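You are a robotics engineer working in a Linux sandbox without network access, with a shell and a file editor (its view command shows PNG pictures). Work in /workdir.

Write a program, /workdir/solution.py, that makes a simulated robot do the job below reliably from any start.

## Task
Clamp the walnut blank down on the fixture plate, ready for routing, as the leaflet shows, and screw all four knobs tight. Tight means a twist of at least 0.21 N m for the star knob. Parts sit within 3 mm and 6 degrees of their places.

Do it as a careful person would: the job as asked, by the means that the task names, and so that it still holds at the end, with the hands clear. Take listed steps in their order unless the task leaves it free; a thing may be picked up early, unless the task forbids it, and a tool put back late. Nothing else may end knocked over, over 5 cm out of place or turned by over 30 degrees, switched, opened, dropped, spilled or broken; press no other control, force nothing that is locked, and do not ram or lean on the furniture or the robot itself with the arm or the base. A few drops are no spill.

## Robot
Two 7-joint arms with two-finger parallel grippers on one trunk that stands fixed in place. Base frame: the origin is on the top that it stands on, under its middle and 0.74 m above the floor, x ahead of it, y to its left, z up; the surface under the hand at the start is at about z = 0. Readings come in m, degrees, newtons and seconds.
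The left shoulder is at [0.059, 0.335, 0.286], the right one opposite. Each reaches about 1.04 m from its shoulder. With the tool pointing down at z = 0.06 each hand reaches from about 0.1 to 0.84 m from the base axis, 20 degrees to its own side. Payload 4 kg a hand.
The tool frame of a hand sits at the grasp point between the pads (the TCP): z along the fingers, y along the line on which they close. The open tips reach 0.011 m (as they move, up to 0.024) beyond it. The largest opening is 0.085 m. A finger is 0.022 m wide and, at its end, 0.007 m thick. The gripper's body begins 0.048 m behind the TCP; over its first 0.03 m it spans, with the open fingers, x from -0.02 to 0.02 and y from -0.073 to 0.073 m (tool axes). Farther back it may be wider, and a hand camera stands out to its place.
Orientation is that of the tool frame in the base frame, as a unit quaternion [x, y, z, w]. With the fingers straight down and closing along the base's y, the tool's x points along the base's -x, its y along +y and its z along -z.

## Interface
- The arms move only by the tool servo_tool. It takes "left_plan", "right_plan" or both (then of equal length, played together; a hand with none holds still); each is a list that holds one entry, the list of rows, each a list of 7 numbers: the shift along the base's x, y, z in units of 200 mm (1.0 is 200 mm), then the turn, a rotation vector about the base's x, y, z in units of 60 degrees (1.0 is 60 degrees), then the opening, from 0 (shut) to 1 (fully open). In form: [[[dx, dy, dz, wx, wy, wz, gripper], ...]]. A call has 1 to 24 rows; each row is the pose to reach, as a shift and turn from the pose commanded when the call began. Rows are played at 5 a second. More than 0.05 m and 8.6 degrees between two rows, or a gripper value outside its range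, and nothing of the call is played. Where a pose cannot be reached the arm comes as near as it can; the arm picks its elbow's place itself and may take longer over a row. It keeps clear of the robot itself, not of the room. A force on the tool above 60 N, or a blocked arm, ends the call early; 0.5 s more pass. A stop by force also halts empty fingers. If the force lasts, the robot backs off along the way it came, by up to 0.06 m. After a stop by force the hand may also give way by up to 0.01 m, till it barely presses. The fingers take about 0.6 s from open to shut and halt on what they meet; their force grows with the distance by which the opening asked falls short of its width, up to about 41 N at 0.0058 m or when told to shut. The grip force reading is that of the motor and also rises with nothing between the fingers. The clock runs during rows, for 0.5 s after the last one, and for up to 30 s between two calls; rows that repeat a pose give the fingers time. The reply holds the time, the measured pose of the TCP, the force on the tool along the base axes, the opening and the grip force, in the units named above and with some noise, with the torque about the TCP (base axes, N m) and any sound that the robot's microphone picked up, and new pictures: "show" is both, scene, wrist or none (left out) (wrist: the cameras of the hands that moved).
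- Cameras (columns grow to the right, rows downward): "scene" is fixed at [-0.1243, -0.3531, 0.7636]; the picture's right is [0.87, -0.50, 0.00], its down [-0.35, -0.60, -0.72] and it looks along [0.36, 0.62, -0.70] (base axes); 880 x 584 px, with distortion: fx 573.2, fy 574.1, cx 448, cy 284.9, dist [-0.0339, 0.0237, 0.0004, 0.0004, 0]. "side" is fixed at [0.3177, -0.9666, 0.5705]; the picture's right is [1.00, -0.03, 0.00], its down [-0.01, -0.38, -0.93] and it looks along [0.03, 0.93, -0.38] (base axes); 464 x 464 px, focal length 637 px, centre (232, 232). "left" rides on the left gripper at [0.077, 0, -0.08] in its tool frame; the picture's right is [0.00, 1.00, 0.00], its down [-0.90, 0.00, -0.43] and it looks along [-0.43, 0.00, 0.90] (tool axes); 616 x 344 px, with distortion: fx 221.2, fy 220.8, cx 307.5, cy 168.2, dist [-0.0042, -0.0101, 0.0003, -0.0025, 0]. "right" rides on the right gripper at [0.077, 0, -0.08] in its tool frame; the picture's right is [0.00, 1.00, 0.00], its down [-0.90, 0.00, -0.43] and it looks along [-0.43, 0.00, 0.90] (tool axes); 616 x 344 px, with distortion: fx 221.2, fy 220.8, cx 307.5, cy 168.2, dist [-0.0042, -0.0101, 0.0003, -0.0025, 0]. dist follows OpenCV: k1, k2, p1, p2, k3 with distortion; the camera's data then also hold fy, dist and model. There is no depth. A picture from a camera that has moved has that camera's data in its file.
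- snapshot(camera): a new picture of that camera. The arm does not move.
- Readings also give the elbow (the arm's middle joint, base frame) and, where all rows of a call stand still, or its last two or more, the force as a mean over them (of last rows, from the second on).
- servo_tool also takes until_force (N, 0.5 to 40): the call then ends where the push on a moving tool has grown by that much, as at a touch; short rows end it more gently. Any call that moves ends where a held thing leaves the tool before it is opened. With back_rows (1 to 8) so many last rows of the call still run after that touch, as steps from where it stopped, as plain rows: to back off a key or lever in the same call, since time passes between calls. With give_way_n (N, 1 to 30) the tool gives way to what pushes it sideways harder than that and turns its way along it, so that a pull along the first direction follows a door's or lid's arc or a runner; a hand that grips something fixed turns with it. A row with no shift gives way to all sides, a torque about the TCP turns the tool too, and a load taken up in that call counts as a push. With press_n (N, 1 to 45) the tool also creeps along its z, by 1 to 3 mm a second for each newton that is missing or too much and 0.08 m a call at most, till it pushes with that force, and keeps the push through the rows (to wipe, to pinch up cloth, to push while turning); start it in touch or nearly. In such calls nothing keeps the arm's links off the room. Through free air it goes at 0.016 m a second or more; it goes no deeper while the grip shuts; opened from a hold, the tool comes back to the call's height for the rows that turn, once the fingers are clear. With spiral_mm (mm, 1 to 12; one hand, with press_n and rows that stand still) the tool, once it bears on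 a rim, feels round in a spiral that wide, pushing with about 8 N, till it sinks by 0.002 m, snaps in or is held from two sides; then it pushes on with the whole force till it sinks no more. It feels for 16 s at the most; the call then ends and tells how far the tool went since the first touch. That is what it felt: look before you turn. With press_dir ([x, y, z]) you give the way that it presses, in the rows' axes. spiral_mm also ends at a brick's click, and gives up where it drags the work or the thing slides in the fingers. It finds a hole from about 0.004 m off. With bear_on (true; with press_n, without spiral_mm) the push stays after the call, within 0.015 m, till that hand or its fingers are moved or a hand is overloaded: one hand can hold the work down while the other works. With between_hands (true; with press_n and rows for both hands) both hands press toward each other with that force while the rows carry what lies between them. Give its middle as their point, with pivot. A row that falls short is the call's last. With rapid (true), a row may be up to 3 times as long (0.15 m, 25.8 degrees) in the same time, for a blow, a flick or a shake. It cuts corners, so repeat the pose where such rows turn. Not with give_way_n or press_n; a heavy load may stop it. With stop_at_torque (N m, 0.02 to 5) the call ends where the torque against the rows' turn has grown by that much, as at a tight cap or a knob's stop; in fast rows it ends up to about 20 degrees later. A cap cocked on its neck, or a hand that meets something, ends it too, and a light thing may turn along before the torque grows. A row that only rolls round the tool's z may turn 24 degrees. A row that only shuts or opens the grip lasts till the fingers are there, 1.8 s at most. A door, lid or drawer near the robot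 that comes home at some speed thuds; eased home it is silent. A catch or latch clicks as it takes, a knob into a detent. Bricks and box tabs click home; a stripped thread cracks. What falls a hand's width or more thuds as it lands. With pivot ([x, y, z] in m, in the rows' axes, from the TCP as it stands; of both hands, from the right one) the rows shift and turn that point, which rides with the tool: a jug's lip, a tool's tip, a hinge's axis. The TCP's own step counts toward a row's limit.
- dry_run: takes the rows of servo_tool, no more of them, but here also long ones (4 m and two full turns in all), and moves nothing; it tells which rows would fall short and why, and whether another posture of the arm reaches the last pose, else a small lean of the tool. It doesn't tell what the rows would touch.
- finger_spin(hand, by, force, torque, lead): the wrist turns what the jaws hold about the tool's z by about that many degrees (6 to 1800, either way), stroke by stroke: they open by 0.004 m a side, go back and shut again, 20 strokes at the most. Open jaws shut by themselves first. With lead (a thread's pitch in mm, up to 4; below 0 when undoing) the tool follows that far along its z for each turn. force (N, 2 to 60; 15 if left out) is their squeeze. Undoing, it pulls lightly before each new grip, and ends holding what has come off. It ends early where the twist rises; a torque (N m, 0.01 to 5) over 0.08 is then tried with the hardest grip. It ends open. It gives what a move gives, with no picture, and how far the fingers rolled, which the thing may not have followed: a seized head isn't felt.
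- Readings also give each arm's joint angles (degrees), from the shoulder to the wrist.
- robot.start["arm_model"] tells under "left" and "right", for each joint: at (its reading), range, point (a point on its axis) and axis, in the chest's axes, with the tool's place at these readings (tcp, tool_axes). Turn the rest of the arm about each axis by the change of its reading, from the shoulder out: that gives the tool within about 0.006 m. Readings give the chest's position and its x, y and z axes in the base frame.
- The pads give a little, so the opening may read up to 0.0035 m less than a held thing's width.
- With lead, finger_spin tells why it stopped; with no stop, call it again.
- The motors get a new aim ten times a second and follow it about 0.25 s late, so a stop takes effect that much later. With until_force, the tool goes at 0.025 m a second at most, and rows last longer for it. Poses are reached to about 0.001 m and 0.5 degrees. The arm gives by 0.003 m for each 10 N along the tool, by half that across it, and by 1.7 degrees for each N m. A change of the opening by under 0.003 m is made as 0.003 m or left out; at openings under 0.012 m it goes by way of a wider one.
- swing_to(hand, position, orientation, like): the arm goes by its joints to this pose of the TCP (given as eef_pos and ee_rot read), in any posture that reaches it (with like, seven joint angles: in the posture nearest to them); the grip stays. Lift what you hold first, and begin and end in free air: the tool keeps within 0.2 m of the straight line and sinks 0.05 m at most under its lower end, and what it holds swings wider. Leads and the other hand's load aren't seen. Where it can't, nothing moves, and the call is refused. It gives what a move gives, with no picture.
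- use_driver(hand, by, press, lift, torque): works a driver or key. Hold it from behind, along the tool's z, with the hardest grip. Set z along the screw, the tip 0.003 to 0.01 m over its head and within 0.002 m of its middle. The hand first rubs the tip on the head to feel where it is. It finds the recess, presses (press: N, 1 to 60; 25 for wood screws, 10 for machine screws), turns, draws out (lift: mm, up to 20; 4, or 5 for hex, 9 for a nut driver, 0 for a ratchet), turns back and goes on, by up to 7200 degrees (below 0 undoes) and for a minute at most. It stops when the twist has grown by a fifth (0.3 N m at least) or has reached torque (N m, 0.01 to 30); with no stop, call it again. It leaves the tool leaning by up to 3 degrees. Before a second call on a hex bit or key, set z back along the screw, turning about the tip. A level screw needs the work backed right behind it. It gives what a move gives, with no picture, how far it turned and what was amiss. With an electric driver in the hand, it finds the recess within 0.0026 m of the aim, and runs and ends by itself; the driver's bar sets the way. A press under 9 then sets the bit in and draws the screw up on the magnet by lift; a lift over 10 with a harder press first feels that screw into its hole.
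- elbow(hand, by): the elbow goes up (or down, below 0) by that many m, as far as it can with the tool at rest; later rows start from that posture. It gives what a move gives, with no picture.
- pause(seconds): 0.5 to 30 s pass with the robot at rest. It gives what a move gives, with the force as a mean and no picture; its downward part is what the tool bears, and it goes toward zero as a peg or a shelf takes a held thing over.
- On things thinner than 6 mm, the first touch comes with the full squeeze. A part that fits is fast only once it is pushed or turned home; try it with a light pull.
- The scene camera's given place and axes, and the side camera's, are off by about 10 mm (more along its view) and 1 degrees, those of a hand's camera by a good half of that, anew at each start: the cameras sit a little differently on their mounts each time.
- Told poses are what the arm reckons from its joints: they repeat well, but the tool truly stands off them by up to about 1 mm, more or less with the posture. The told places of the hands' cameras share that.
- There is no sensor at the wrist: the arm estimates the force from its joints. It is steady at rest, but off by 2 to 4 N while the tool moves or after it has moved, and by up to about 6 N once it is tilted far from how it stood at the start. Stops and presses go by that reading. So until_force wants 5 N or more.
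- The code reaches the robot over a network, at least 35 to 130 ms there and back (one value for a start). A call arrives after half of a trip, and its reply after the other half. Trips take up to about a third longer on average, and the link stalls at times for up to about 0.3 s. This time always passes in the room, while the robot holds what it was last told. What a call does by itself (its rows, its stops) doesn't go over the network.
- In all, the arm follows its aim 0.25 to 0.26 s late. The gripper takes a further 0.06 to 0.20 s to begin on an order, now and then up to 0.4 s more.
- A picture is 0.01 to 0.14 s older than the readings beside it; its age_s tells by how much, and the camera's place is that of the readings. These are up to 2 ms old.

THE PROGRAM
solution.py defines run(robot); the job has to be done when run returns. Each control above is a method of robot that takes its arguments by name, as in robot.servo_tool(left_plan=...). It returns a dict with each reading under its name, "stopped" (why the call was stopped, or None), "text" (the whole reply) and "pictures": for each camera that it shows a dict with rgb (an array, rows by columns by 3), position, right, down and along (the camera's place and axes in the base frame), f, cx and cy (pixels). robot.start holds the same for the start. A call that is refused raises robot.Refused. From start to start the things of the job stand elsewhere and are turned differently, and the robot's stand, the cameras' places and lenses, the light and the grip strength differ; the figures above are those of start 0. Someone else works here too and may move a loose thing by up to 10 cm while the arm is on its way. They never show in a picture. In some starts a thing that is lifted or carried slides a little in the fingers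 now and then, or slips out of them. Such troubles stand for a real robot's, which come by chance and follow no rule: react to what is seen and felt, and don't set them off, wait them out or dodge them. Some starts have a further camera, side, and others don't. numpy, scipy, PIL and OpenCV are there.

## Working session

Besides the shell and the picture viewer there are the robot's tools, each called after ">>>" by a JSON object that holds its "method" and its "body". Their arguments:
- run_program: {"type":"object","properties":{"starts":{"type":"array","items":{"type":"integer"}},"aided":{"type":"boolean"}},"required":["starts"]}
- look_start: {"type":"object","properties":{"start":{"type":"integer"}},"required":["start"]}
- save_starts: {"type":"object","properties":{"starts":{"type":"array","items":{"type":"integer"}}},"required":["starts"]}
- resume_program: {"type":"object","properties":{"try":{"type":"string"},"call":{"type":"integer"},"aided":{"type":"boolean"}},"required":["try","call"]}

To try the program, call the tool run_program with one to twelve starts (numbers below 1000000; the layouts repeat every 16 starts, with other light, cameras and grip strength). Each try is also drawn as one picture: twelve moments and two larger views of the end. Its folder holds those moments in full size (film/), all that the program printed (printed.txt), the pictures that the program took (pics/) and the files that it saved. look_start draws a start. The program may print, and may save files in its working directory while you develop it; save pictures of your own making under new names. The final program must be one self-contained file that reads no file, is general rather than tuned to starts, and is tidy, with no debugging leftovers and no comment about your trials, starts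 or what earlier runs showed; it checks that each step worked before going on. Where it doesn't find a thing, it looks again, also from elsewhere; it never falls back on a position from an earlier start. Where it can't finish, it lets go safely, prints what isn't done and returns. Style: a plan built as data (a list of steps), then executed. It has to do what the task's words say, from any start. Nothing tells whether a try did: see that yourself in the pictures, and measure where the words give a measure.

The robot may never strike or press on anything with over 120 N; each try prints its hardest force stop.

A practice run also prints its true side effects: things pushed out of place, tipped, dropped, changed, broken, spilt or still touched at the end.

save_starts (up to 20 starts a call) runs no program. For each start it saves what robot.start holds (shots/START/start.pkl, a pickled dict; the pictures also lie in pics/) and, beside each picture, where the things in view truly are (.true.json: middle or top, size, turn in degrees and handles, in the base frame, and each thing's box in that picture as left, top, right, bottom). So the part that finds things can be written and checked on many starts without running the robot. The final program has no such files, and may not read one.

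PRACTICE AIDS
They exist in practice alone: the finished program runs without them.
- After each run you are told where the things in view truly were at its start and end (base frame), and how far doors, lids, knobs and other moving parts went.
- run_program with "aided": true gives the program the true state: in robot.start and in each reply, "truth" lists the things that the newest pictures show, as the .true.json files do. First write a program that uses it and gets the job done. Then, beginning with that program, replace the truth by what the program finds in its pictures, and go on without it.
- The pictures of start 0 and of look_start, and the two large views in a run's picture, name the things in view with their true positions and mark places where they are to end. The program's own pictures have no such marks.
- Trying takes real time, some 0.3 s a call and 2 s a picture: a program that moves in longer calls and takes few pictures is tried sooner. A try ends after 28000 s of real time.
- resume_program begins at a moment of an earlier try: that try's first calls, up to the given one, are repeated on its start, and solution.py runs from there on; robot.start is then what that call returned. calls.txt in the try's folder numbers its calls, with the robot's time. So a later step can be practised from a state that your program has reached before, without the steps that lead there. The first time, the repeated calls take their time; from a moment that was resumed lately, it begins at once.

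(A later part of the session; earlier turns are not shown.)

```bash
cd /workdir; cat src/e_room.py src/f_arms.py src/g_grasps.py
```

```text
# ---------------------------------------------------------------- the surroundings

def wood_map(view):
    """How much each pixel looks like the bare bench, from 0 to 1. Glare counts as bench."""
    red, blue, light = tints(view)
    yellow = cv2.morphologyEx(blue, cv2.MORPH_BLACKHAT, np.ones((9, 9)))
    wood = ramp(blue - red, 0.42, 0.28) * ramp(np.abs(red + blue), 0.32, 0.22) * ramp(light, -1.3, -0.9)
    glare = ramp(view.image[..., 0], 235, 250) * ramp(view.image[..., 1] - view.image[..., 2], 15, 30)
    return np.maximum(wood, glare) * ramp(yellow, 0.35, 0.2)


def find_walls(views, plate, blockers=()):
    """The x of the wall behind the bench and the y of the one to its left: there the wood gives way to grey."""
    grid = Grid(5 * MM)
    greys = [np.clip(tints(view)[1] - tints(view)[0], -0.3, 0.6) for view in views]
    grey, seen = mosaic(views, greys, grid, 0.0, blockers)
    offsets = grid.points(0)[..., :2] - plate[:2, 3]
    useful = (seen > 0) & (grid.points(0)[..., 0] > 0) & (offsets[..., 1] > -0.45)
    walls = []
    for axis in (0, 1):
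        shade, known, offset = (np.moveaxis(a, axis, 0) for a in (grey, useful, offsets[..., axis]))
        both = known[4:] & known[:-4]
        rise = np.sum(np.clip(shade[4:] - shade[:-4], -0.3, 0.3) * both, 1) / (both.sum(1) + 20)
        rise = np.convolve(rise * (offset[2:-2, 0] > 0.15), np.ones(3) / 3, "same")
        last = np.flatnonzero(known.sum(1) > 20).max(initial=0)
        walls.append(plate[axis, 3] + offset[np.argmax(rise) + 2 if rise.max() > 0.08 else last, 0])
    return np.array(walls)


def find_leaflet(views, plate):
    """The pose of the leaflet that stands by the plate, found by its footprint, or None."""
    grid = Grid(5 * MM)
    bare, seen = mosaic(views, [wood_map(view) for view in views], grid, 0.0)
    signed = ((1 - 2 * bare) * (seen > 0)).astype(np.float32)
    pattern, matches = Grid(5 * MM, (-0.2675, -0.2675), (0.2675, 0.2675)).points(0), []
    near = np.linalg.norm(grid.points(0) - plate[:3, 3], axis=2) < 0.3
    for yaw in np.arange(-30, 31, 2) * DEG:
        x, y = (pattern @ turn(UP * yaw) / MM).transpose(2, 0, 1)[:2]
        y, foot = np.abs(y), (0 < x) & (x < 25)
        sheet, front = foot & (y < 211), (-25 < x) & (x < 0) & (y < 211)
        rim, beside = sheet & (y > 181), foot & (211 < y) & (y < 241)
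        kernel = sheet / sheet.sum() - front / front.sum() + 0.5 * (rim / rim.sum() - beside / beside.sum())
        match = cv2.filter2D(signed, -1, kernel.astype(np.float32) / 3) * near
        cell = np.unravel_index(np.argmax(match), match.shape)
        matches.append((match[cell], flat_pose(*grid.place(cell), yaw=yaw)))
    match, start = max(matches, key=lambda item: item[0])
    if match < 0.35:
        return None
    return fit(SHAPES["leaflet"], start, views, spread(8, 8, 1, 0.2, 0.2, 1.5), start, reaches=(5, 3, 2)).pose


class Clutter:
    """Whatever else stands on the bench: the space that hides the wood in two views and shows it in none."""

    LEVELS = np.arange(0.008, 0.2, 0.012)

    def __init__(self):
        self.grid = Grid(6 * MM)
        self.votes = np.zeros((len(self.LEVELS),) + self.grid.shape + (2,), np.float32)

    def add(self, view, known, walls):
        pixels = np.moveaxis(np.indices(view.rgb.shape[:2])[::-1], 0, -1)
        ground = view.on_level(pixels, 0.0).reshape(pixels.shape[:2] + (3,))
        on_bench = (ground[..., 0] > -0.03) & np.all(ground[..., :2] < walls - 0.015, 2)
        wood, telling = wood_map(view), ~view.covered(view.robot, 5)
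        clear = cv2.erode(((wood > 0.6) & telling).astype(np.uint8), np.ones((3, 3)))
        blocked = (wood < 0.4) & telling & on_bench & ~view.covered(known, 4)
        verdict = np.dstack([clear, cv2.dilate(blocked.astype(np.uint8), np.ones((3, 3)))]).astype(np.float32)
        for votes, height in zip(self.votes, self.LEVELS):
            pixels, inside = view.project(self.grid.points(height))
            votes += sample(verdict, pixels, cv2.INTER_NEAREST) * inside[..., None]

    def heights(self, grid):
        filled = (self.votes[..., 0] == 0) & (self.votes[..., 1] >= 2)
        tops = np.where(filled, self.LEVELS[:, None, None] + 0.01, -1.0).max(0).astype(np.float32)
        tops = np.maximum(np.minimum(tops, 0.03), cv2.morphologyEx(tops, cv2.MORPH_OPEN, np.ones((3, 3))))
        return tops[self.grid.cells(grid.points(0))]


class Space:
    """Height maps of what a hand must keep clear of, widened by several margins."""

    GRID = Grid(2 * MM)
    MARGINS = (0, 2, 6, 12, 20)                 # millimetres round the known solids
    CLUTTER_MARGINS = (4, 16, 0, -8)            # the clutter is mapped somewhat larger than it is
    PENALTIES = (np.inf, 8, 3, 1.5, 0.7, 25, 3, 30, 60)     # for coming within each of these margins
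    SILL_HEIGHT, SILL_DEPTH = 0.26, 0.055

    def __init__(self, solids, clutter, walls):
        self.walls = walls
        tops = np.full(self.GRID.shape, -1.0, np.float32)
        for solid in solids:
            (x0, x1), (y0, y1) = self.GRID.cells(np.array([solid.corners.min(0) - 0.002, solid.corners.max(0) + 0.002]))
            cells = np.moveaxis(np.mgrid[x0:x1 + 1, y0:y1 + 1], 0, -1)
            starts = np.concatenate([self.GRID.place(cells), np.zeros(cells.shape[:2] + (1,))], -1)
            enter, leave = solid.crossing(starts, UP, 0.5 * MM)
            tops[x0:x1 + 1, y0:y1 + 1] = np.maximum(tops[x0:x1 + 1, y0:y1 + 1], np.where(enter < leave, leave, -1.0))
        layers = [(tops, margin) for margin in self.MARGINS] + [(clutter, margin) for margin in self.CLUTTER_MARGINS]
        self.tops = np.dstack([cv2.morphologyEx(top, cv2.MORPH_DILATE if margin > 0 else cv2.MORPH_ERODE,
                                                cv2.getStructuringElement(cv2.MORPH_ELLIPSE, (abs(margin) + 1,) * 2))
                               for top, margin in layers])

    def to_walls(self, points):
        back = self.walls[0] - self.SILL_DEPTH * (points[..., 2] > self.SILL_HEIGHT)
        return np.minimum(back - points[..., 0], self.walls[1] - points[..., 1])

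    def overlaps(self, tools, points, lift=0.0):
        """For each tool pose that carries the points: their depth in each map, least height and distance to a wall."""
        depths, lows, walls = [], [], []
        for some in np.array_split(tools, 1 + len(tools) // 200):
            world = (points @ some[:, :3, :3].transpose(0, 2, 1) + some[:, None, :3, 3]).astype(np.float32)
            depths.append((self.tops[self.GRID.cells(world)] - world[..., 2:]).max(1))
            lows.append(world[..., 2].min(1))
            walls.append(self.to_walls(world + UP * lift).min(1))
        return np.concatenate(depths), np.concatenate(lows), np.concatenate(walls)

    def cost(self, tools, points):
        depths, lows, walls = self.overlaps(np.reshape(tools, (-1, 4, 4)), points, lift=0.13)
        cost = np.where(depths > -0.3 * MM, self.PENALTIES, 0).sum(1) + 6 * ramp(walls, 0.025, 0.0)
        beside_a_column = depths[:, 2] > 0.12
        return np.where((lows > 1.2 * MM) & (walls > 0.004) & ~beside_a_column, cost, np.inf)


# ---------------------------------------------------------------- the arms

class Arms:
    """Readings, pictures and moves of the two arms."""

    def __init__(self, robot):
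        self.robot, self.reading = robot, robot.start
        chest = np.array(robot.start["chest position"])
        self.chains = {hand: Chain(robot.start["arm_model"][hand], chest) for hand in HANDS}
        self.mounts = {hand: np.zeros(6) for hand in HANDS}
        self.opening = dict.fromkeys(HANDS, OPEN)
        self.held = None    # the gap of the fingers while they carry a part

    def tool(self, hand):
        return pose(self.reading[f"{hand}_eef_pos"], Rotation.from_quat(self.reading[f"{hand}_ee_rot"]).as_matrix())

    def joints(self, hand):
        return np.radians(self.reading[f"{hand}_joint angles"])

    def gap(self, hand):
        return float(np.clip(self.reading[f"{hand}_finger_gap"], 0, OPEN))

    def call(self, control, **arguments):
        try:
            self.reading = getattr(self.robot, control)(**arguments)
        except self.robot.Refused as refusal:
            raise Trouble(f"{control} was refused: {refusal}") from None
        trace(self, control, arguments)  # DEV
        return self.reading["stopped"]

    def view(self, hand):
        """The hand's picture in the latest reply."""
        solids = []
        for side in HANDS:
            links = self.chains[side].links(self.joints(side))[0]
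            solids += [rod(links[k], links[k + 1], ARM_RADIUS) for k in range(3 if side == hand else 4)]
            if side != hand:
                solids += [solid.at(self.tool(side)) for solid in finger_solids(OPEN) + [PALM] + HOUSINGS[:4]]
        picture = self.reading["pictures"].get(hand) or self.robot.snapshot(camera=hand)["pictures"][hand]
        return View(picture, hand, self.tool(hand), self.gap(hand), self.mounts, solids)

    def rows(self, hand, tools, base):
        rows = [[*(tool[:3, 3] - base[:3, 3]) / 0.2, *turn_vector(tool[:3, :3] @ base[:3, :3].T) / (60 * DEG),
                 self.opening[hand] / OPEN] for tool in tools]
        return {f"{hand}_plan": [np.array(rows).tolist()]}

    def can_reach(self, hand, tool):
        trace(self, "dry_run", self.rows(hand, [tool], self.tool(hand)))  # DEV
        return "fall short" not in self.robot.dry_run(**self.rows(hand, [tool], self.tool(hand)))["text"]

    def settle(self, hand, tool):
        """Work off what is left between the tool's reading and the pose."""
        for _ in range(3):
            if np.linalg.norm((self.tool(hand) - tool)[:2, 3]) > 0.35 * MM:
                self.play(hand, [tool] * 2)
                note("    settle", (self.tool(hand) - tool)[:3, 3] * 1000)  # DEV

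    def play(self, hand, tools, look=False, **options):
        """Play one row for each tool pose. Returns why the arm stopped early, or None."""
        tools, base = list(tools), self.tool(hand)
        while tools:
            some, tools = tools[:22], tools[22:]
            stopped = self.call("servo_tool", show="wrist" if look and not tools else "none",
                                **self.rows(hand, some, base), **options)
            if self.held and self.gap(hand) < self.held - 6 * MM:
                self.held = None
                raise Trouble("the part slipped out of the fingers")
            if "out of reach" in self.reading["text"]:
                raise OutOfReach(f"the {hand} arm fell short")
            if stopped:
                return stopped
            base = some[-1]
        return None

    def move(self, hand, path, stride=0.04, rest=0, **options):
        """Follow the path in rows of at most stride, and stand still for rest rows at its end."""
        tools = spaced([self.tool(hand)] + list(path), stride, 7.8 * DEG)
        return self.play(hand, tools + tools[-1:] * rest, **options)

    def travel(self, hand, path, stride=0.04, **options):
        """Follow the path through free air."""
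        if self.move(hand, path, stride, **options):
            raise Trouble(f"the {hand} arm was stopped: {self.reading['stopped']}")

    def look(self, hand, path=(), stride=0.04):
        """Follow the path through free air and take a picture at its end."""
        self.travel(hand, list(path) or [self.tool(hand)], stride, rest=1, look=True)
        return self.view(hand)

    def set_opening(self, hand, opening):
        self.opening[hand] = min(opening, OPEN)
        self.play(hand, [self.tool(hand)] * 2)

    def upright(self, hand):
        """The joint angles that give the tool's present pose with the elbow upright."""
        return self.chains[hand].solve(self.tool(hand))[0][0]

    def swing(self, hand, tool):
        """Go to the pose by the joints, into the posture with the elbow upright."""
        joints = self.chains[hand].solve(tool)[0][0]
        if self.call("swing_to", hand=hand, position=tool[:3, 3].tolist(), like=np.degrees(joints).tolist(),
                     orientation=Rotation.from_matrix(tool[:3, :3]).as_quat().tolist()):
            raise Trouble(f"the {hand} arm was stopped: {self.reading['stopped']}")


def spaced(path, stride, swivel):
    """Poses along the path, after its first, at even steps of at most stride and swivel."""
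    steps = [(b[:3, 3] - a[:3, 3], turn_vector(b[:3, :3] @ a[:3, :3].T)) for a, b in zip(path, path[1:])]
    marks = np.cumsum([0] + [max(np.linalg.norm(shift) / stride, np.linalg.norm(spin) / swivel, 1e-9)
                             for shift, spin in steps])
    poses = []
    for mark in np.linspace(0, marks[-1], int(marks[-1]) + 2)[1:]:
        k = min(np.searchsorted(marks, mark), len(steps)) - 1
        share = (mark - marks[k]) / (marks[k + 1] - marks[k])
        poses.append(pose(path[k][:3, 3] + share * steps[k][0], turn(share * steps[k][1]) @ path[k][:3, :3]))
    return poses


# ---------------------------------------------------------------- grasps, rests and places

def surface_points(solid, spacing, grow):
    """Points on the faces of a body of the hand that can meet something, moved outward by grow."""
    hull, points = ConvexHull(solid.corners), []
    for triangle, plane in zip(solid.corners[hull.simplices], hull.equations):
        if plane[2] > -0.5:
            count = int(np.linalg.norm(triangle - np.roll(triangle, 1, 0), axis=1).max() / spacing) + 1
            weights = [(i, j, count - i - j) for i in range(count + 1) for j in range(count + 1 - i)]
            points.append(np.array(weights) / count @ triangle + grow * plane[:3])
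    points = np.vstack(points)
    points = points[np.unique((points / spacing).round(), axis=0, return_index=True)[1]]
    return np.vstack([points, solid.corners + grow * unit(solid.corners - solid.middle)])


@functools.lru_cache(maxsize=None)
def hand_points(*gaps):
    """Points on the hand in the tool's frame, with the fingers at each of the gaps (whole millimetres)."""
    points = [surface_points(solid, 16 * MM, 4 * MM) for solid in [PALM] + HOUSINGS]
    for gap in gaps:
        for k, solid in enumerate(finger_solids(gap * MM)):
            points.append(surface_points(solid, 5.5 * MM, 0) if k % 4 == 0 else surface_points(solid, 11 * MM, 2 * MM))
    return np.vstack(points)


def turns(count):
    return [flat_pose(0, 0, 0, 2 * np.pi * k / count) for k in range(count)]


def overturned(frames, height):
    return frames + [frame @ pose((0, 0, height * MM), turn(X * np.pi)) for frame in frames]


# The turns after which a part looks the same.
SYMMETRIES = {"pin": overturned(turns(16), 50), "blank": overturned(turns(2), BLANK_HEIGHT), "block": turns(2),
              "strap": turns(1), "knob": turns(6)}


def resting(kind, tipped):
    """The part's pose when it rests on a level top with its middle over the origin, tipped by a turn in degrees."""
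    rotation = turn(np.array(tipped) * DEG)
    middle = rotation @ SHAPES[kind].middle
    return pose((-middle[0], -middle[1], -(SHAPES[kind].corners @ rotation[2]).min()), rotation)


RESTS = {kind: [resting(kind, tipped) for tipped in [(0, 0, 0)] + others] for kind, others in {
    "pin": [(0, 90, 0)], "blank": [], "block": [(90, 0, 0), (0, 90, 0), (180, 0, 0)],
    "strap": [(180, 0, 0), (90, 0, 0), (-90, 0, 0), (0, -90, 0)], "knob": [(180, 0, 0), (90, 0, 0), (64, 0, 0)]}.items()}
TOPPLING = {"knob": [resting("knob", (98, 0, 0))]}      # let go like this, it falls into one of its rests


def at_rest(thing):
    return any(np.allclose(rest[2], thing.pose[2], atol=0.02) for rest in RESTS[thing.kind])


@dataclass(eq=False)
class Grasp:
    tool: np.ndarray    # the tool's pose in the part's frame
    width: float
    cost: float
    seating: bool       # it is firm and square enough for putting the part in its slot


# For each kind, in millimetres: closing direction, width, two corners of the gripped face, how far the
# tips go past the point that the pads centre on, and such points with their costs.
PINCHES = {
    "pin": [(Y, 12, (-1, 0, 0), (1, 0, 50), 10, {(0, 0, 40): 0})],
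    "blank": [(Y, 56, (-70, 0, 0), (70, 0, 19), 5.5, {(x, 0, 9.5): abs(x) / 10 for x in (0, 20, -20, 45, -45)})],
    "block": [(X, 40, (0, -10, 2), (0, 10, 33), 6, {(0, y, 20): abs(y) / 2 for y in (0, 7, -7)}),
              (Y, 20, (-20, 0, 0), (20, 0, 26), 5, {(x, 0, 17): 1 + abs(x) / 4 for x in (0, 10, -10)})],
    "strap": [(side * Y, 24, (-44, 0, 0), (22, 0, 12), 3.5, {(-2, 0, 6): 0, (10, 0, 6): 2, (-16, 0, 6): 1, (-30, 0, 6): 3})
              for side in (1, -1)]
             + [(side * X, 75, (-6.5, -12, 0), (-6.5, 12, 4), 2.4, {(-6.5, y, 4): 6 + abs(y) / 4 for y in (0, 5, -5, 9, -9)})
                for side in (1, -1)]
             + [(side * UP, 12, (-44, -12, 0), (17, 12, 0), 8, {(x, 0, 6): 1 - x / 15 for x in (0, -15)}) for side in (1, -1)],
    "knob": [(Y, 30, (-9, 0, 13), (9, 0, 25), 8, {(x, 0, 19): abs(x) / 2 for x in (0, 6, -6)}),
             (X, 33, (0, -2, 13), (0, 2, 25), 8, {(0, 0, 19): 6})],
}


# A quarter turn of a part on the bench takes unequal leans, since the camera stands out on one side of the hand.
GRASP_ANGLES = [quarter + angle for quarter in (0, 90, 180, 270) for angle in (0, 15, 30, 37.5, 45, 52.5, 60, 75)]


@functools.lru_cache(maxsize=None)
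def grasps_of(kind):
    """Grasps from all round each closing line, costed by how little of the face the pads cover."""
    grasps = []
    for closing, width, low, high, deepest, centres in PINCHES[kind]:
        face = np.array(list(itertools.product(*(np.linspace(a, b, int(2 * (b - a)) + 1) for a, b in zip(low, high)))))
        whole = None
        for (centre, cost), angle in itertools.product(centres.items(), GRASP_ANGLES):
            along = turn(closing * angle * DEG) @ (-Y if closing[2] else -UP)
            axes = np.c_[np.cross(closing, along), closing, along]
            x, _, z = ((face - centre) @ axes).T
            depths = set()
            for rest in RESTS[kind] + [RESTS[kind][0] @ symmetry for symmetry in SYMMETRIES[kind][-1:]]:
                sideways, askew, down = -rest[2, :3] @ axes
                if down > 0.6 and abs(askew) < 0.1:
                    limit = (carry(rest, np.array(centre) * MM)[2] / MM - 11 * abs(sideways) - 1.6) / down
                    depths |= {round(min(limit, deepest) - less, 1) for less in (0, 3, 6)}
            for depth in sorted(depths, reverse=True):
                covered = np.sum((np.abs(x) <= 11) & (z <= depth) & (z > depth - 30))
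                whole = whole or covered
                if covered > 0.2 * whole and z.min() > depth - 62:
                    origin = np.array(centre) * MM + along * (depth * MM - tip_reach(width * MM))
                    shallow = 9 * max(1 - covered / whole, 0) ** 2 + 0.2 * (deepest - depth)
                    seating = {"knob": angle == 0 and cost == 0, "pin": np.cos(angle * DEG) > 0.85}.get(kind, True)
                    grasps.append(Grasp(pose(origin, axes), width * MM, cost + shallow, seating))
    return grasps


@dataclass(eq=False)
class Slot:
    kind: str
    pose: np.ndarray    # in the plate's frame
    entry: float        # how far above its seat the part first meets something
    thing: object = None


def slots():
    def at(kind, x, y, z, degrees, entry):
        return Slot(kind, flat_pose(x * MM, y * MM, z * MM, degrees * DEG), entry * MM)

    clamp_level = PLATE_TOP + BLANK_HEIGHT
    knob_level = clamp_level + STRAP_HEIGHT
    return ([at("pin", 0, j * PIN_Y, PLATE_TOP - PIN_DEPTH, 0, PIN_DEPTH) for j in (1, -1)]
            + [at("blank", 0, 0, PLATE_TOP, 90, 50 - PIN_DEPTH)]
            + [at("block", i * POCKET_X, j * STUD_Y, PLATE_TOP - POCKET_DEPTH, 90, POCKET_DEPTH) for i, j in CORNERS]
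            + [at("strap", i * STUD_X, j * STUD_Y, clamp_level, 90 + 90 * i, STUD_TOP - clamp_level) for i, j in CORNERS]
            + [at("knob", i * STUD_X, j * STUD_Y, knob_level, 0, STUD_TOP - knob_level) for i, j in CORNERS])
```

```bash
cd /workdir; cat src/h_planner.py
```

```text
# ---------------------------------------------------------------- planning

HOVER = 0.065


def arm_spheres(chain, joints):
    """Centres and radii of spheres that cover an arm and its hand, for rows of joint angles."""
    links, shares = chain.links(joints), np.linspace(0, 1, 7)[1:, None]
    centres = [links[:, None, k] + shares * (links[:, None, k + 1] - links[:, None, k]) for k in range(4)]
    return np.concatenate(centres, 1), np.r_[np.full(11, ARM_RADIUS), ELBOW_RADIUS, np.full(11, ARM_RADIUS), 0.115]


@dataclass
class Hold:
    """One way for a hand to hold a part where it rests or is to rest."""
    hand: str
    grasp: Grasp
    symmetry: np.ndarray
    opening: float

    def tool(self, part):
        return part @ self.symmetry @ self.grasp.tool


@dataclass
class Move:
    thing: Thing
    take: Hold
    leave: Hold
    goal: object        # a Slot, or a pose on the bench
    cost: float


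@dataclass
class Slide:
    """The shut fingertips bear on a part at tool, and draw it along by shift."""
    thing: Thing
    hand: str
    tool: np.ndarray
    shift: np.ndarray
    cost: float


class Planner:
    """Chooses grasps, vantage points and paths that the arms can reach without touching anything."""

    def __init__(self, arms, bench, cameras):
        self.arms, self.bench, self.cameras = arms, bench, cameras
        self.parks, self.avoided = {}, []

    def avoid(self, hand, tool, penalty=8):
        """Make tool poses like this one dearer from now on."""
        self.avoided.append((hand, tool, penalty))

    def other_arm(self, hand):
        """Centres and radii of spheres that cover the mast and the other arm."""
        other = HANDS[hand == "left"]
        chain = self.arms.chains[other]
        joints = chain.solve(self.parks[other])[0] if other in self.parks else self.arms.joints(other)
        centres, radii = arm_spheres(chain, joints)
        return np.vstack([np.linspace(*MAST[:2], 12), centres[0]]), np.r_[np.full(12, MAST[2] + 0.01), radii]

    def joint_cost(self, hand, joints, room, space):
        """A cost for rows of joint angles that grows near their limits, the walls, the mast and the other arm."""
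        centres, radii = arm_spheres(self.arms.chains[hand], joints)
        others, other_radii = self.other_arm(hand)
        apart = cdist(centres.reshape(-1, 3), others).reshape(len(joints), len(radii), -1) - other_radii - radii[:, None]
        apart = np.minimum(apart[:, :-1].min((1, 2)), apart[:, -1, -12:].min(1))
        to_walls = (space.to_walls(centres) - radii)[:, :18].min(1)
        cost = 4 * ramp(room, 20 * DEG, 0) + 5 * ramp(apart, 0.05, 0.0) + 0.3 * np.abs(joints[:, 6])
        return np.where((room > 2 * DEG) & (apart > 0) & (to_walls > 0.005), cost, np.inf)

    def posture_cost(self, hand, tools, space):
        """Joint angles for the tool poses with the elbow upright, and their cost."""
        solved = [self.arms.chains[hand].solve(some) for some in np.array_split(tools, 1 + len(tools) // 800)]
        return np.vstack([joints for joints, _ in solved]), np.concatenate([self.joint_cost(hand, *each, space) for each in solved])

    def reach_cost(self, hand, tools, space):
        """What it costs the arm to come down to each of the tool poses."""
        above = tools + pose(UP * HOVER) - np.eye(4)
        cost = np.maximum(*(self.posture_cost(hand, some, space)[1] for some in (tools, above)))
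        for side, tool, penalty in self.avoided:
            near = np.linalg.norm(tools[:, :2, 3] - tool[:2, 3], axis=1) < 0.015
            cost += penalty * (side == hand) * near * (np.sum(tools[:, :3, :3] * tool[:3, :3], (1, 2)) > 2.9)
        return cost + 5 * np.arccos(np.clip(-tools[:, 2, 2], -1, 1))

    def hold_costs(self, hand, kind, poses, space, symmetries, grasps):
        """For each pose of the part and each grasp: the least cost, and a function that gives that Hold."""
        tools = np.array(poses)[:, None, None] @ np.array(symmetries) @ np.array([g.tool for g in grasps])[:, None]
        costs, openings = np.full(tools.shape[:3], np.inf), np.zeros(tools.shape[:3])
        lean = np.arccos(np.clip(-tools[..., 2, 2], -1, 1))
        widths = np.broadcast_to(np.array([g.width for g in grasps])[:, None], costs.shape)
        lowest = tools[..., 2, 3] + tip_reach(widths) * tools[..., 2, 2] - 0.011 * np.abs(tools[..., 2, 0])
        askew = np.abs(tools[..., 2, 1])
        for width in np.unique(widths):
            chosen = np.flatnonzero((widths == width) & (lean < 54 * DEG) & (lowest > 1.2 * MM) & (askew < 0.5))
            if not len(chosen):
                continue
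            some = tools.reshape(-1, 4, 4)[chosen]
            cost = self.reach_cost(hand, some, space)
            chosen, some, cost = (a[np.isfinite(cost)] for a in (chosen, some, cost))
            for play, extra in ((5, 0), (2.5, 2)) if len(chosen) else ():
                opening = min(width + 2 * play * MM, OPEN)
                total = cost + extra + space.cost(some, hand_points(round(width / MM), round(opening / MM)))
                better = total < costs.flat[chosen]
                costs.flat[chosen[better]], openings.flat[chosen[better]] = total[better], opening

        def hold(p, g):
            s = np.argmin(costs[p, g])
            return Hold(hand, grasps[g], symmetries[s], openings[p, g, s])

        return costs.min(2) + [g.cost / 2 for g in grasps], hold

    def next_move(self, kind, active):
        """The best next move for a part of that kind: to a free slot, else to a better place, else None."""
        bench, grasps = self.bench, grasps_of(kind)
        free = [slot for slot in bench.slots if slot.kind == kind and slot.thing is None]
        in_the_way = [thing for thing in bench.loose(kind) if bench.over_plate(thing)][:1]
        space, seats, takes, moves = bench.space(*in_the_way), {}, {}, []
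        for hand in HANDS:
            poses = [bench.plates[hand] @ slot.pose for slot in free]
            costs, hold = self.hold_costs(hand, kind, poses, space, turns(24) if kind == "knob" else SYMMETRIES[kind], grasps)
            seats[hand] = np.where([grasp.seating for grasp in grasps], costs, np.inf), hold
        for thing in in_the_way or bench.loose(kind):
            around = bench.space(thing)
            for hand in HANDS:
                costs, hold = self.hold_costs(hand, kind, [thing.pose], around, SYMMETRIES[kind], grasps)
                takes[thing, hand] = costs + 2 * (hand != active), hold
                total = takes[thing, hand][0] + seats[hand][0]
                s, g = np.unravel_index(np.argmin(total), total.shape)
                moves.append(Move(thing, hold(0, g), seats[hand][1](s, g), free[s], np.inf if thing.leaning else total[s, g]))
        for spots, too_dear in ((1, 33), (3, 90)):
            if min(move.cost for move in moves) > too_dear:
                moves += self.detours(kind, takes, seats, space, spots)
        if min(move.cost for move in moves) > 33:
            for thing in {move.thing for move in moves}:
                easiest = min(takes[thing, hand][0].min() for hand in HANDS)
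                if easiest > 27:
                    moves += [way for way in self.slides(thing) + self.clearances(thing) if way.cost < easiest]
        best = min(moves, key=lambda move: move.cost)
        return best if np.isfinite(best.cost) else None

    def detours(self, kind, takes, seats, space, spots):
        """Moves that set a part down on a free spot, from where a few more bring it to a slot."""
        poses, moves = self.free_poses(kind, space, spots), []
        if not poses:
            return []
        stops = {hand: self.hold_costs(hand, kind, poses, space, SYMMETRIES[kind], grasps_of(kind)) for hand in HANDS}
        onward = np.min([(stops[hand][0] + seats[hand][0].min(0)).min(1) for hand in HANDS], 0)
        for _ in range(2):
            further = [(stops[hand][0] + (stops[hand][0] + onward[:, None]).min(0)).min(1) for hand in HANDS]
            onward = np.minimum(onward, np.min(further, 0) + 12)
        for (thing, hand), (costs, hold) in takes.items():
            total = costs + stops[hand][0] + onward[:, None] + 12
            p, g = np.unravel_index(np.argmin(total), total.shape)
            moves.append(Move(thing, hold(0, g), stops[hand][1](p, g), poses[p], total[p, g]))
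        return moves

    def ease(self, kind, poses, space):
        """For each pose of a part, the cost of the easiest hold."""
        return np.min([self.hold_costs(hand, kind, poses, space, SYMMETRIES[kind], grasps_of(kind))[0].min(1) for hand in HANDS], 0)

    def clearances(self, thing):
        """Moves that take away a loose neighbour which keeps the fingers from the part."""
        bench, moves = self.bench, []
        for other in bench.loose():
            apart = np.linalg.norm(other.middle - thing.middle) - other.shape.radius - thing.shape.radius
            onward = self.ease(thing.kind, [thing.pose], bench.space(thing, other))[0] if other is not thing and apart < 0.04 else np.inf
            for hand in HANDS if onward < 40 else ():
                costs, hold = self.hold_costs(hand, other.kind, [other.pose], bench.space(other), SYMMETRIES[other.kind], grasps_of(other.kind))
                with contextlib.suppress(Trouble):
                    take = hold(0, np.argmin(costs))
                    moves.append(Move(other, take, *self.resting_place(other, take), costs.min() + onward + 15))
        return moves

    def slides(self, thing):
        """Ways to draw a part that the fingers can hardly get round to where they can."""
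        space, found = self.bench.space(thing), []
        shifts = np.array([length * yaw[:3, 0] for yaw in turns(12) for length in (0.025, 0.05)])
        points = carry(thing.pose, thing.shape.middle + 0.9 * (thing.shape.points[::3] - thing.shape.middle))
        swept = [space.overlaps(np.array([pose(share * shift) for shift in shifts]), points)[0] for share in (0.3, 0.65, 1)]
        onward = self.ease(thing.kind, [shifted(thing.pose, shift) for shift in shifts], space)
        onward += 40 * np.linalg.norm(shifts, axis=1) + np.where(np.max(swept, 0)[:, [0, 5]].max(1) > 0, np.inf, 0)
        spans = [solid.crossing(thing.middle, UP) for solid in thing.solids()]
        top = thing.middle + UP * max(leave for enter, leave in spans if enter < leave)
        tools = np.array([pose(top, pointing_down(yaw * DEG, tilt * DEG)) @ pose((0.011 * np.sign(tilt), 0, -tip_reach(0)))
                          for yaw in range(0, 360, 15) for tilt in (0, 15, -15, 30, -30, 45, -45)])
        for hand, k in itertools.product(HANDS, np.argsort(onward)[:5]):
            costs = np.max([self.reach_cost(hand, some, space) + space.cost(some, hand_points(0))
                            for some in (tools + pose(share * shifts[k]) - np.eye(4) for share in (0, 0.5, 1))], 0)
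            found.append(Slide(thing, hand, tools[np.argmin(costs)], shifts[k], costs.min() + onward[k] + 15))
        return found

    def resting_place(self, thing, hold):
        """A hold and a free pose on the bench for a part that is held like that."""
        kind, space = thing.kind, self.bench.space(thing)
        poses = self.free_poses(kind, space)
        if poses:
            costs, hold_at = self.hold_costs(hold.hand, kind, poses, space, SYMMETRIES[kind], [hold.grasp])
            if np.isfinite(costs.min()):
                return hold_at(np.argmin(costs), 0), poses[np.argmin(costs)]
        raise Trouble(f"there is no free place for the {kind}")

    def free_poses(self, kind, space, count=1):
        """Ways for a part to rest on the roomiest spots of bench within easy reach of either hand or of both."""
        grid, radius = space.GRID, SHAPES[kind].radius
        points = grid.points(0)
        empty = (space.tops.max(2) < 0) & (points[..., 0] > 0.03) & (space.to_walls(points) > 0.08)
        room = cv2.distanceTransform(empty.astype(np.uint8), cv2.DIST_L2, 3) * grid.pitch
        ease = [ramp(np.abs(np.linalg.norm(points[..., :2] - self.arms.chains[hand].shoulder[:2], axis=2) - 0.46), 0.24, 0.12)
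                for hand in HANDS]
        near = ramp(np.linalg.norm(points - self.bench.plate[:3, 3], axis=2), 1.5, 0.2)
        spots = []
        for reach in (np.minimum(*ease), *ease):
            value = np.minimum(room, radius + 0.04) * reach * near * (room > radius - 0.005)
            for cell in peaks(value.astype(np.float32), 0.12 / grid.pitch, 0.0, count):
                if all(np.linalg.norm(grid.place(cell) - spot) > 0.05 for spot in spots):
                    spots.append(grid.place(cell))
        yaws = turns(8) if kind == "strap" else turns(12)[:6]
        return [flat_pose(*spot) @ yaw @ rest for spot in spots for rest in RESTS[kind] + TOPPLING.get(kind, []) for yaw in yaws]

    def choose_parks(self):
        """For each hand the pose farthest out to its own side that is clear."""
        space, self.parks, parks = self.bench.space(), {}, {}
        for hand, side in zip(HANDS, (1, -1)):
            foot = self.arms.chains[hand].shoulder[:2]
            tools = np.array([pose((*foot + 0.28 * np.array([np.cos(bearing), np.sin(bearing)]), 0.33),
                                   pointing_down(bearing + np.pi)) for bearing in side * np.arange(0, 71, 10) * DEG])
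            clear = space.overlaps(tools, hand_points(85))[2] > 0.03
            parks[hand] = tools[np.flatnonzero(clear).max(initial=0)]
        self.parks = parks

    def vantage(self, hand, spot, distance, earlier=(), slant=0.0):
        """A tool pose, turned otherwise than the earlier ones, whose camera sees the spot at about that slant; and its cost."""
        space, mount, tools, costs = self.bench.space(), self.cameras[hand], [], []
        for yaw, tilt, aside in itertools.product(range(0, 360, 15), (0, 12, 25, 40, 55), (0, -0.4, 0.4)):
            axes = pointing_down(yaw * DEG, tilt * DEG)
            sight = axes @ mount[:3, :3] @ unit(np.array([aside, -0.12, 1]))
            tools.append(pose(spot - distance * sight - axes @ mount[:3, 3], axes))
            alike = sum(np.exp(4 * (np.sum(axes * tool[:3, :3]) - 3) / 2) for tool in earlier)
            costs.append(7 * (1 + 3 * slant) * (np.arccos(-sight[2]) - slant) ** 2 + abs(aside) + 0.02 * tilt + 14 * alike)
        tools = np.array(tools)
        joints, posture = self.posture_cost(hand, tools, space)
        costs = costs + posture + 0.8 * np.abs(joints - self.arms.joints(hand)).max(1)
        costs += 3 * space.cost(tools, np.vstack([hand_points(85), hand_points(85) + UP * 0.03]))
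        return tools[np.argmin(costs)], costs.min()

    def moving_points(self, hand, load):
        """Points on the hand and its load, in the tool's frame."""
        gap = self.arms.gap(hand)
        points = hand_points(*sorted({round(gap / MM), round(max(self.arms.opening[hand], gap) / MM)}))
        return np.vstack([points, load.points()]) if load else points

    def stood_off(self, tool):
        """The pose a little farther from the nearest of the robot's columns."""
        feet = [MAST[0]] + [chain.shoulder for chain in self.arms.chains.values()]
        away = min(((tool[:3, 3] - foot) * [1, 1, 0] for foot in feet), key=np.linalg.norm)
        return shifted(tool, 0.08 * unit(away))

    def rise_to_swing(self, hand, load=None):
        """How far the tool must rise before the arm can swing its elbow upright, or None where there is no room."""
        tools = self.arms.chains[hand].forward(np.linspace(self.arms.joints(hand), self.arms.upright(hand), 40))[0]
        depths, lows, walls = self.bench.space(load and load.thing).overlaps(tools, self.moving_points(hand, load), 0.1)
        rise = max(depths[:, [3, 6]].max(), -lows.min()) + 0.055
        return max(rise, 0.0) if rise < 0.15 and walls.min() > 0.01 else None

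    def halt_to_swing(self, hand, path):
        """After how many poses of the path the elbow must be swung upright before its drift does harm, or None."""
        chain, space, tools = self.arms.chains[hand], self.bench.space(), np.array(path[::-4][::-1])
        joints, (upright, planned) = chain.follow(self.arms.joints(hand), tools), self.posture_cost(hand, tools, space)
        drift = np.abs(joints - upright)[:, :3].max(1)
        harm = np.isinf(self.joint_cost(hand, joints, chain.room(joints), space)) & np.isfinite(planned) & (drift > 12 * DEG)
        return 4 * np.argmax(drift > 0.6 * drift[np.argmax(harm)]) if harm.any() else None

    def route(self, hand, goal, load=None):
        """A path to the goal that goes up, over everything on the way, and down again.

        It comes in two parts, of which the second, mostly empty, runs close to the clutter.
        """
        arms, space, points = self.arms, self.bench.space(load and load.thing), self.moving_points(hand, load)
        chain, start = arms.chains[hand], arms.tool(hand)
        first, last, out, back = chain.solve([start, goal, self.stood_off(start), self.stood_off(goal)])[0]
        for joints, like in ((first, arms.joints(hand)), (out, first), (back, last)):
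            joints[6] = like[6] + wrap(joints[6] - like[6])
        ways = [[first, last], [first, back, last], [first, out, last], [first, out, back, last]]
        for drawn_in in (np.radians([0, 10, 0, 105, 0, 65, 0]), np.radians([0, -3, 0, 118, 0, 65, 0])):
            ways.append([first] + [drawn_in + joints * [1, 0, 0, 0, 0, 0, 1] for joints in (first, last)] + [last])
        best = (np.inf, None)
        for way in ways:
            joints = np.vstack([np.linspace(a, b, 2 + int(np.abs(b - a).max() / (1.5 * DEG))) for a, b in zip(way, way[1:])])
            tools = chain.forward(joints)[0]
            tools[:, 2, 3] = np.linspace(start[2, 3], goal[2, 3], len(tools))
            tools[0], tools[-1] = start, goal
            depths, lows, _ = space.overlaps(tools, points)
            along = np.r_[0, np.cumsum(np.linalg.norm(np.diff(tools[:, :2, 3], axis=0), axis=1))]
            close = np.abs(along - along[:, None]) < 0.04
            for layers, penalty in (([4, 6], 0), ([2, 5], 3), ([1], 10)):
                needed = tools[:, 2, 3] + np.maximum(np.maximum(depths[:, layers].max(1), 0.018 - lows) + 0.022, 0)
                if needed.max() > 0.45:
                    continue
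                needed = np.maximum(tools[:, 2, 3], np.where(close & (needed > tools[:, 2, 3]), needed, 0).max(1))
                path = tools.copy()
                path[:, 2, 3] = np.minimum(np.maximum.accumulate(needed), np.maximum.accumulate(needed[::-1])[::-1])
                walls = space.overlaps(path, points)[2]
                posture = self.posture_cost(hand, path[2:-2:2], space)[1] if len(path) > 4 else np.zeros(1)
                posture = posture[np.argmax(np.isfinite(posture[:8])):]     # an awkward start has to be left somehow
                cost = (penalty + posture.max() + 8 * ramp(walls.min(), min(0.03, walls[0], walls[-1]) - MM, -MM)
                        + 10 * path[:, 2, 3].max() + 0.02 * len(path))
                if walls.min() > min(0.003, walls[0] - MM) and cost < best[0]:
                    best = (cost, list(path) + [goal])
                if cost < np.inf:
                    break
        if best[1] is None:
            self.avoid(hand, goal, 20)
            raise Trouble(f"the {hand} arm has no clear way")
        path = spaced([start] + best[1], 0.004, 1.5 * DEG)
        free = 1 + np.flatnonzero(space.overlaps(np.array(path), points)[0][:, 5] < 0).max(initial=0)
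        return path[:free], path[free:]
```

```bash
cd /workdir; cat src/i_bench.py src/z_dev.py p_inject.py
```

```text
# ---------------------------------------------------------------- what stands where

COUNTS = {"pin": 2, "blank": 1, "block": 4, "strap": 4, "knob": 4}
SURE = 0.5
MOVED = 0.13        # how far from its place a part is looked for when someone has moved it


class Bench:
    """What the pictures have shown of the bench. feet holds the places of the arms' columns."""

    def __init__(self, feet):
        self.columns = [rod(np.array([x, y, 0]), np.array([x, y, 0.6]), ARM_RADIUS) for x, y in feet]
        self.plate, self.plates = None, {}
        self.leaflet = self.holder = self.walls = None
        self.things, self.slots, self.clutter = [], slots(), Clutter()
        self.lost = {kind: [] for kind in COUNTS}       # where the missing parts were last known to be

    def loose(self, kind=None):
        seated = [slot.thing for slot in self.slots]
        return [thing for thing in self.things if kind in (None, thing.kind) and thing not in seated]

    def missing(self, kind):
        return COUNTS[kind] - sum(thing.kind == kind for thing in self.things)

    def forget(self, thing, where):
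        self.things.remove(thing)
        self.lost[thing.kind].append(where * [1, 1, 0])
        for slot in self.slots:
            if slot.thing is thing:
                slot.thing = None

    def known(self):
        return list(filter(None, [Thing("plate", self.plate), self.leaflet, self.holder] + self.things))

    def solids(self, *without, plate=True):
        return [solid for thing in self.known()[not plate:] if thing not in without for solid in thing.solids()]

    def over_plate(self, thing):
        corners = carry(inverse(self.plate) @ thing.pose, thing.shape.corners)
        return np.all(np.abs(corners[:, :2]) < SHAPES["plate"].corners[:, :2].max(0) - 0.005, 1).any()

    def slot_round(self, thing):
        """The free slot in which a part that will not be lifted stands, and the part's pose once it is home there."""
        for slot in self.slots:
            home = pose((self.plate @ slot.pose)[:3, 3], thing.pose[:3, :3])
            if slot.kind == thing.kind and slot.thing is None and flat_distance(home, thing.pose) < 4 * MM:
                return slot, pose(np.r_[thing.pose[:2, 3], home[2, 3]], home[:3, :3])
        raise Trouble(f"the {thing.kind} is caught")

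    def space(self, *without):
        return Space(self.solids(*without) + TRUNK + self.columns, self.clutter.heights(Space.GRID), self.walls)

    def likely(self, points):
        """How likely a part is to lie at each point: on the bench near the plate, and not in the leaflet."""
        weight = ramp(np.linalg.norm(points - self.plate[:3, 3], axis=-1), 0.85, 0.55)
        weight = weight * np.all(points[..., :2] < self.walls, -1) * (points[..., 0] > -0.08)
        for solid in self.leaflet.solids() if self.leaflet else ():
            weight = weight * (solid.distance(points) > 0)
        return weight

    def likely_near(self, spot, reach):
        return lambda points: self.likely(points) * ramp(np.linalg.norm((points - spot)[..., :2], axis=-1), 1.3 * reach, reach)

    def map_room(self, views):
        leaflet = find_leaflet(views, self.plate)
        if leaflet is not None:
            self.leaflet = Thing("leaflet", leaflet)
        self.walls = find_walls(views, self.plate, self.leaflet.solids() if self.leaflet else ())

    def map_clutter(self, views):
        self.clutter = Clutter()
        for view in views:
            self.clutter.add(view, self.solids(), self.walls)

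    def find(self, kind, views):
        """Add the parts of that kind which the views show standing upright on the bench or in their holder."""
        if kind == "pin":
            found = find_things("holder", views, self.likely_near(self.plate[:3, 3], 0.45), self.solids())
            note("   seen holder", [(t.middle[:2] * 1000, round(t.score, 2)) for t in found[:3]])  # DEV
            if found and found[0].score > 0.22:
                self.holder = found[0]
                self.things += [Thing("pin", self.holder.pose @ flat_pose(side * HOLDER_PINS * MM, 0, HOLDER_FLOOR * MM))
                                for side in (1, -1)]
        else:
            for thing in find_things(kind, views, self.likely, self.solids(), 6 + self.missing(kind)):
                note("   seen", kind, thing.middle[:2] * 1000, yaw_of(thing.pose), round(thing.score, 2))  # DEV
                if self.missing(kind) and thing.score > SURE and not thing.overlaps(self.solids()):
                    self.things.append(thing)

    def find_in_slot(self, kind, views, spot):
        """Add a part that stands in a free slot by the spot; as seated if it is home and needs no screwing down."""
        for slot in self.slots:
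            home = self.plate @ slot.pose
            if slot.kind == kind and slot.thing is None and np.linalg.norm((home[:3, 3] - spot)[:2]) < 0.03 and views:
                tries = [[self.sighted(Thing(kind, raised(home, lift)), view) for view in views] for lift in (0, 0.003, 0.006)]
                seen = max(tries, key=lambda things: sum(thing.score for thing in things))
                note("   in slot", [round(t.score, 2) for t in seen], [round(flat_distance(t.pose, home) * 1000, 1) for t in seen], seen[0].middle * 1000)  # DEV
                good = [thing for thing in seen if thing.score > 0.45 and flat_distance(thing.pose, home) < 2.5 * MM]
                if len(good) > 1:
                    self.things.append(max(good, key=lambda thing: thing.score))
                    slot.thing = self.things[-1] if seen is tries[0] and kind != "knob" else None
                    return True
        return False

    def stray(self, kind, views, spot):
        """A part of that kind that is not accounted for, best near the spot, or None."""
        near = self.likely_near(spot, 0.12)
        thing = find_fallen(kind, views, lambda point: 0.7 * self.likely(point) + 0.3 * near(point), self.known())
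        note("   stray", thing and (kind, thing.middle * 1000, round(thing.score, 2), "tilt %.0f" % np.degrees(np.arccos(np.clip(thing.pose[2, 2], -1, 1)))))  # DEV
        return thing if thing and thing.score > (0.25 if kind == "pin" else 0.33) else None

    def sighted(self, thing, view):
        """A loose part as a close view shows it at or by its place, with its score."""
        (shape, start), blockers = thing.looks(), self.solids(thing)
        if shape is SHAPES["pin top"]:
            start = search(shape, start, view, 0.009, [0])[1]
            seen = fit(shape, start, [view], spread(3, 3, 0.3, 0.1, 0.1, 0.1), None, blockers, (2, 1.5, 1.5))
            return Thing("pin", seen.pose @ inverse(thing.looks()[1]) @ thing.pose, 1.5 * seen.support)
        yaws = np.arange(-24, 25, 8) if thing.kind == "knob" else np.arange(-9, 10, 3)
        start = search(shape, start, view, 0.007, yaws * DEG, colour_map(view, thing.kind))[1]
        return judge(thing.kind, start, [view], blockers, thing.fallen)

    def refit(self, thing, view):
        """Fit a loose part to a close view. Returns whether it is still about where it was."""
        seen = self.sighted(thing, view)
        note("   refit", thing.kind, round(seen.score, 2), (seen.middle - thing.middle) * 1000, yaw_of(seen.pose) - yaw_of(thing.pose))  # DEV
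        if seen.score < 0.68 and thing.kind != "pin":
            other = self.elsewhere(thing, view)
            if other and other.score > seen.score + 0.08:
                return False
        if seen.score < min(0.4, 0.75 * thing.score):
            return False
        thing.pose = seen.pose
        return True

    def elsewhere(self, thing, view):
        """The part as the view shows it a little way from its place, or None."""
        others = self.solids(thing)
        found = find_things(thing.kind, [view], self.likely_near(thing.middle, MOVED), others, 3)
        return next((other for other in found if other.score > SURE and not other.overlaps(others)
                     and np.linalg.norm(other.middle - thing.middle) > 0.006), None)

    def follow_moves(self, view, target):
        """Note the new place of each part round the target that has been moved. Returns whether there is one."""
        moved = False
        for thing in self.loose():
            in_sight = view.sees(carry(thing.pose, thing.shape.corners) + UP * 0.002, self.solids(thing)).mean() > 0.7
            near = np.linalg.norm(thing.middle - target.middle) < MOVED + thing.shape.radius
            if thing is not target and thing.kind != "pin" and near and in_sight and self.sighted(thing, view).score < 0.35:
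                other = self.elsewhere(thing, view)
                note("   neighbour gone", thing.kind, thing.middle * 1000, other and other.middle * 1000)  # DEV
                if other:
                    thing.pose, moved = other.pose, True
        return moved

    def aim(self, slot, view, share):
        """The slot's pose as surveyed, shifted by a share of what a close view of the plate adds."""
        plate = self.plates[view.hand]
        goal = plate @ slot.pose
        seen = fit(SHAPES["plate"], plate, [view], spread(1.5, 1.5, 0.4, 0.1, 0.1, 0.2), goal, self.solids(plate=False), (3, 2, 1.5))
        note("   aim", seen.support, (seen.pose @ slot.pose - goal)[:3, 3] * 1000)  # DEV
        return shifted(goal, (seen.pose @ slot.pose - goal)[:3, 3] * [share, share, 0] * (seen.support > 0.5))

    def shows(self, thing, view):
        """Whether the view shows the part at its pose, and not standing higher."""
        (shape, frame), blockers = thing.looks(), self.solids(thing)
        if thing.kind == "knob":
            frame = search(shape, frame, view, 0.0, np.arange(0, 60, 10) * DEG)[1]
        lift = best_shift(shape, frame, view, UP, -0.002, 0.014, blockers)
        seen = fit(shape, frame, [view], spread(1.5, 1.5, 0.4, 0.3, 0.3, 2), None, blockers, (3, 2, 1.5))
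        note("   shows", thing.kind, seen.support, seen.visible, lift * 1000, difference(frame, seen.pose) * [1e3, 1e3, 1e3, 57, 57, 57])  # DEV
        least = 0.42 if thing.kind in ("pin", "knob") else 0.5
        return lift < 3 * MM and seen.support > least and flat_distance(frame, seen.pose) < 3.5 * MM


import pickle, time, traceback
np.set_printoptions(precision=2, suppress=True, linewidth=170)
_TRACE = []
def yaw_of(P): return round(float(np.degrees(np.arctan2(P[1, 0], P[0, 0]))), 1)
def note(*a):
    with open("notes.txt", "a") as f: print("#%d" % len(_TRACE), *[round(float(x), 2) if isinstance(x, (float, np.floating)) else x for x in a], file=f)
def trace(arms, control, arguments):
    r = dict(arms.reading); r["pictures"] = {k: {a: b for a, b in p.items() if a != "rgb"} for k, p in r.get("pictures", {}).items()}
    r["control"], r["arguments"], r["cpu"] = control, arguments, time.process_time()
    if control == "dry_run": r["pictures"], r["stopped"] = {}, None
    _TRACE.append(r)
    if r["stopped"] or "sound" in r["text"].lower(): note("      call", control, r["stopped"], [l for l in r["text"].split("\n") if "sound" in l.lower()])
def checkpoint(job, number):
    b = job.bench
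    state = dict(call=len(_TRACE), number=number, mounts={h: m.copy() for h, m in job.arms.mounts.items()}, plate=b.plate, plates=dict(b.plates), walls=b.walls,
                 leaflet=b.leaflet and b.leaflet.pose, holder=b.holder and b.holder.pose, things=[(t.kind, t.pose) for t in b.things],
                 slots=[b.things.index(s.thing) if s.thing else None for s in b.slots], parks=job.planner.parks, active=job.active, opening=dict(job.arms.opening),
                 clutter=np.packbits((b.clutter.votes[..., 0] == 0) & (b.clutter.votes[..., 1] >= 2)))
    _STATES.append(state)
_STATES = []
_RESUME = None
def _restore(robot):
    import base64, zlib
    start, st = pickle.loads(zlib.decompress(base64.b64decode(_RESUME)))
    for k in ("arm_model", "chest position"): robot.start.setdefault(k, start[k])
    robot.start.setdefault("pictures", {})
    job = Job(robot); b = job.bench
    for h in HANDS: job.arms.mounts[h] = st["mounts"][h]
    b.plate, b.plates, b.walls = st["plate"], st["plates"], st["walls"]
    b.leaflet = None if st["leaflet"] is None else Thing("leaflet", st["leaflet"]); b.holder = None if st["holder"] is None else Thing("holder", st["holder"])
    b.things = [Thing(k, p) for k, p in st["things"]]
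    for sl, i in zip(b.slots, st["slots"]): sl.thing = None if i is None else b.things[i]
    v = b.clutter.votes; v[..., 1] = 2 * np.unpackbits(st["clutter"])[:v[..., 0].size].reshape(v.shape[:-1])
    job.planner.parks, job.active, job.arms.opening = st["parks"], st["active"], st["opening"]
    return job, st["number"]
_run = run
def run(robot):
    t = time.time()
    global Job, PLAN
    try:
        if _RESUME:
            job, number = _restore(robot); PLAN = [(w, a if k >= number else lambda *x: None, x) for k, (w, a, x) in enumerate(PLAN)]
            Job = type("Job", (Job,), {"__new__": lambda cls, robot: job})
        _run(robot)
    except Exception: note(traceback.format_exc()); print(traceback.format_exc()[-600:])
    finally:
        start = dict(robot.start); start["pictures"] = {k: {a: b for a, b in p.items() if a != "rgb"} for k, p in start["pictures"].items()}
        pickle.dump((start, _TRACE, _STATES), open("trace.pkl", "wb")); print("real %.0f cpu %.0f sim %.0f" % (time.time() - t, time.process_time(), _TRACE[-1]["t"] if _TRACE else 0))

_LEFT = {"pin": 1, "blank": 1, "block": 2, "strap": 2, "knob": 2}
_pick = Job.pick
def _dropping_pick(job, thing, hold):
    came = _pick(job, thing, hold)
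    arms, bench, hand = job.arms, job.bench, hold.hand
    if not came or not _LEFT[thing.kind] or thing.fallen: return came
    _LEFT[thing.kind] -= 1
    rng = np.random.default_rng(int(arms.reading["t"] * 10))
    tool, space = arms.tool(hand), bench.space(thing)
    toward = unit((bench.plate[:3, 3] - tool[:3, 3]) * [1, 1, 0])
    most = 10 if thing.kind == "blank" else 35
    goal = pose((*(tool[:3, 3] + toward * rng.uniform(0.0, 0.03))[:2], 0.1), turn(tool[:3, 1] * rng.choice([-1, 1]) * rng.uniform(0.5, 1) * most * DEG) @ tool[:3, :3])
    depths, lows, _ = space.overlaps(np.array([goal, shifted(goal, toward * 0.03)]), np.vstack([hand_points(85, 30), job.load.points()]))
    goal = raised(goal, max(depths[:, [2, 6]].max(), -lows[0]) + rng.uniform(0.03, 0.06))
    job.go(hand, goal, look=False)
    arms.held, arms.opening[hand] = None, min(arms.gap(hand) + 0.012, OPEN)
    arms.play(hand, [shifted(goal, toward * k * 0.01) for k in (1, 2, 3, 3, 3)])
    note("DROP", thing.kind, goal[:3, 3] * 1000)
    raise Trouble("the part slipped out of the fingers (on purpose)")
Job.pick = _dropping_pick
```

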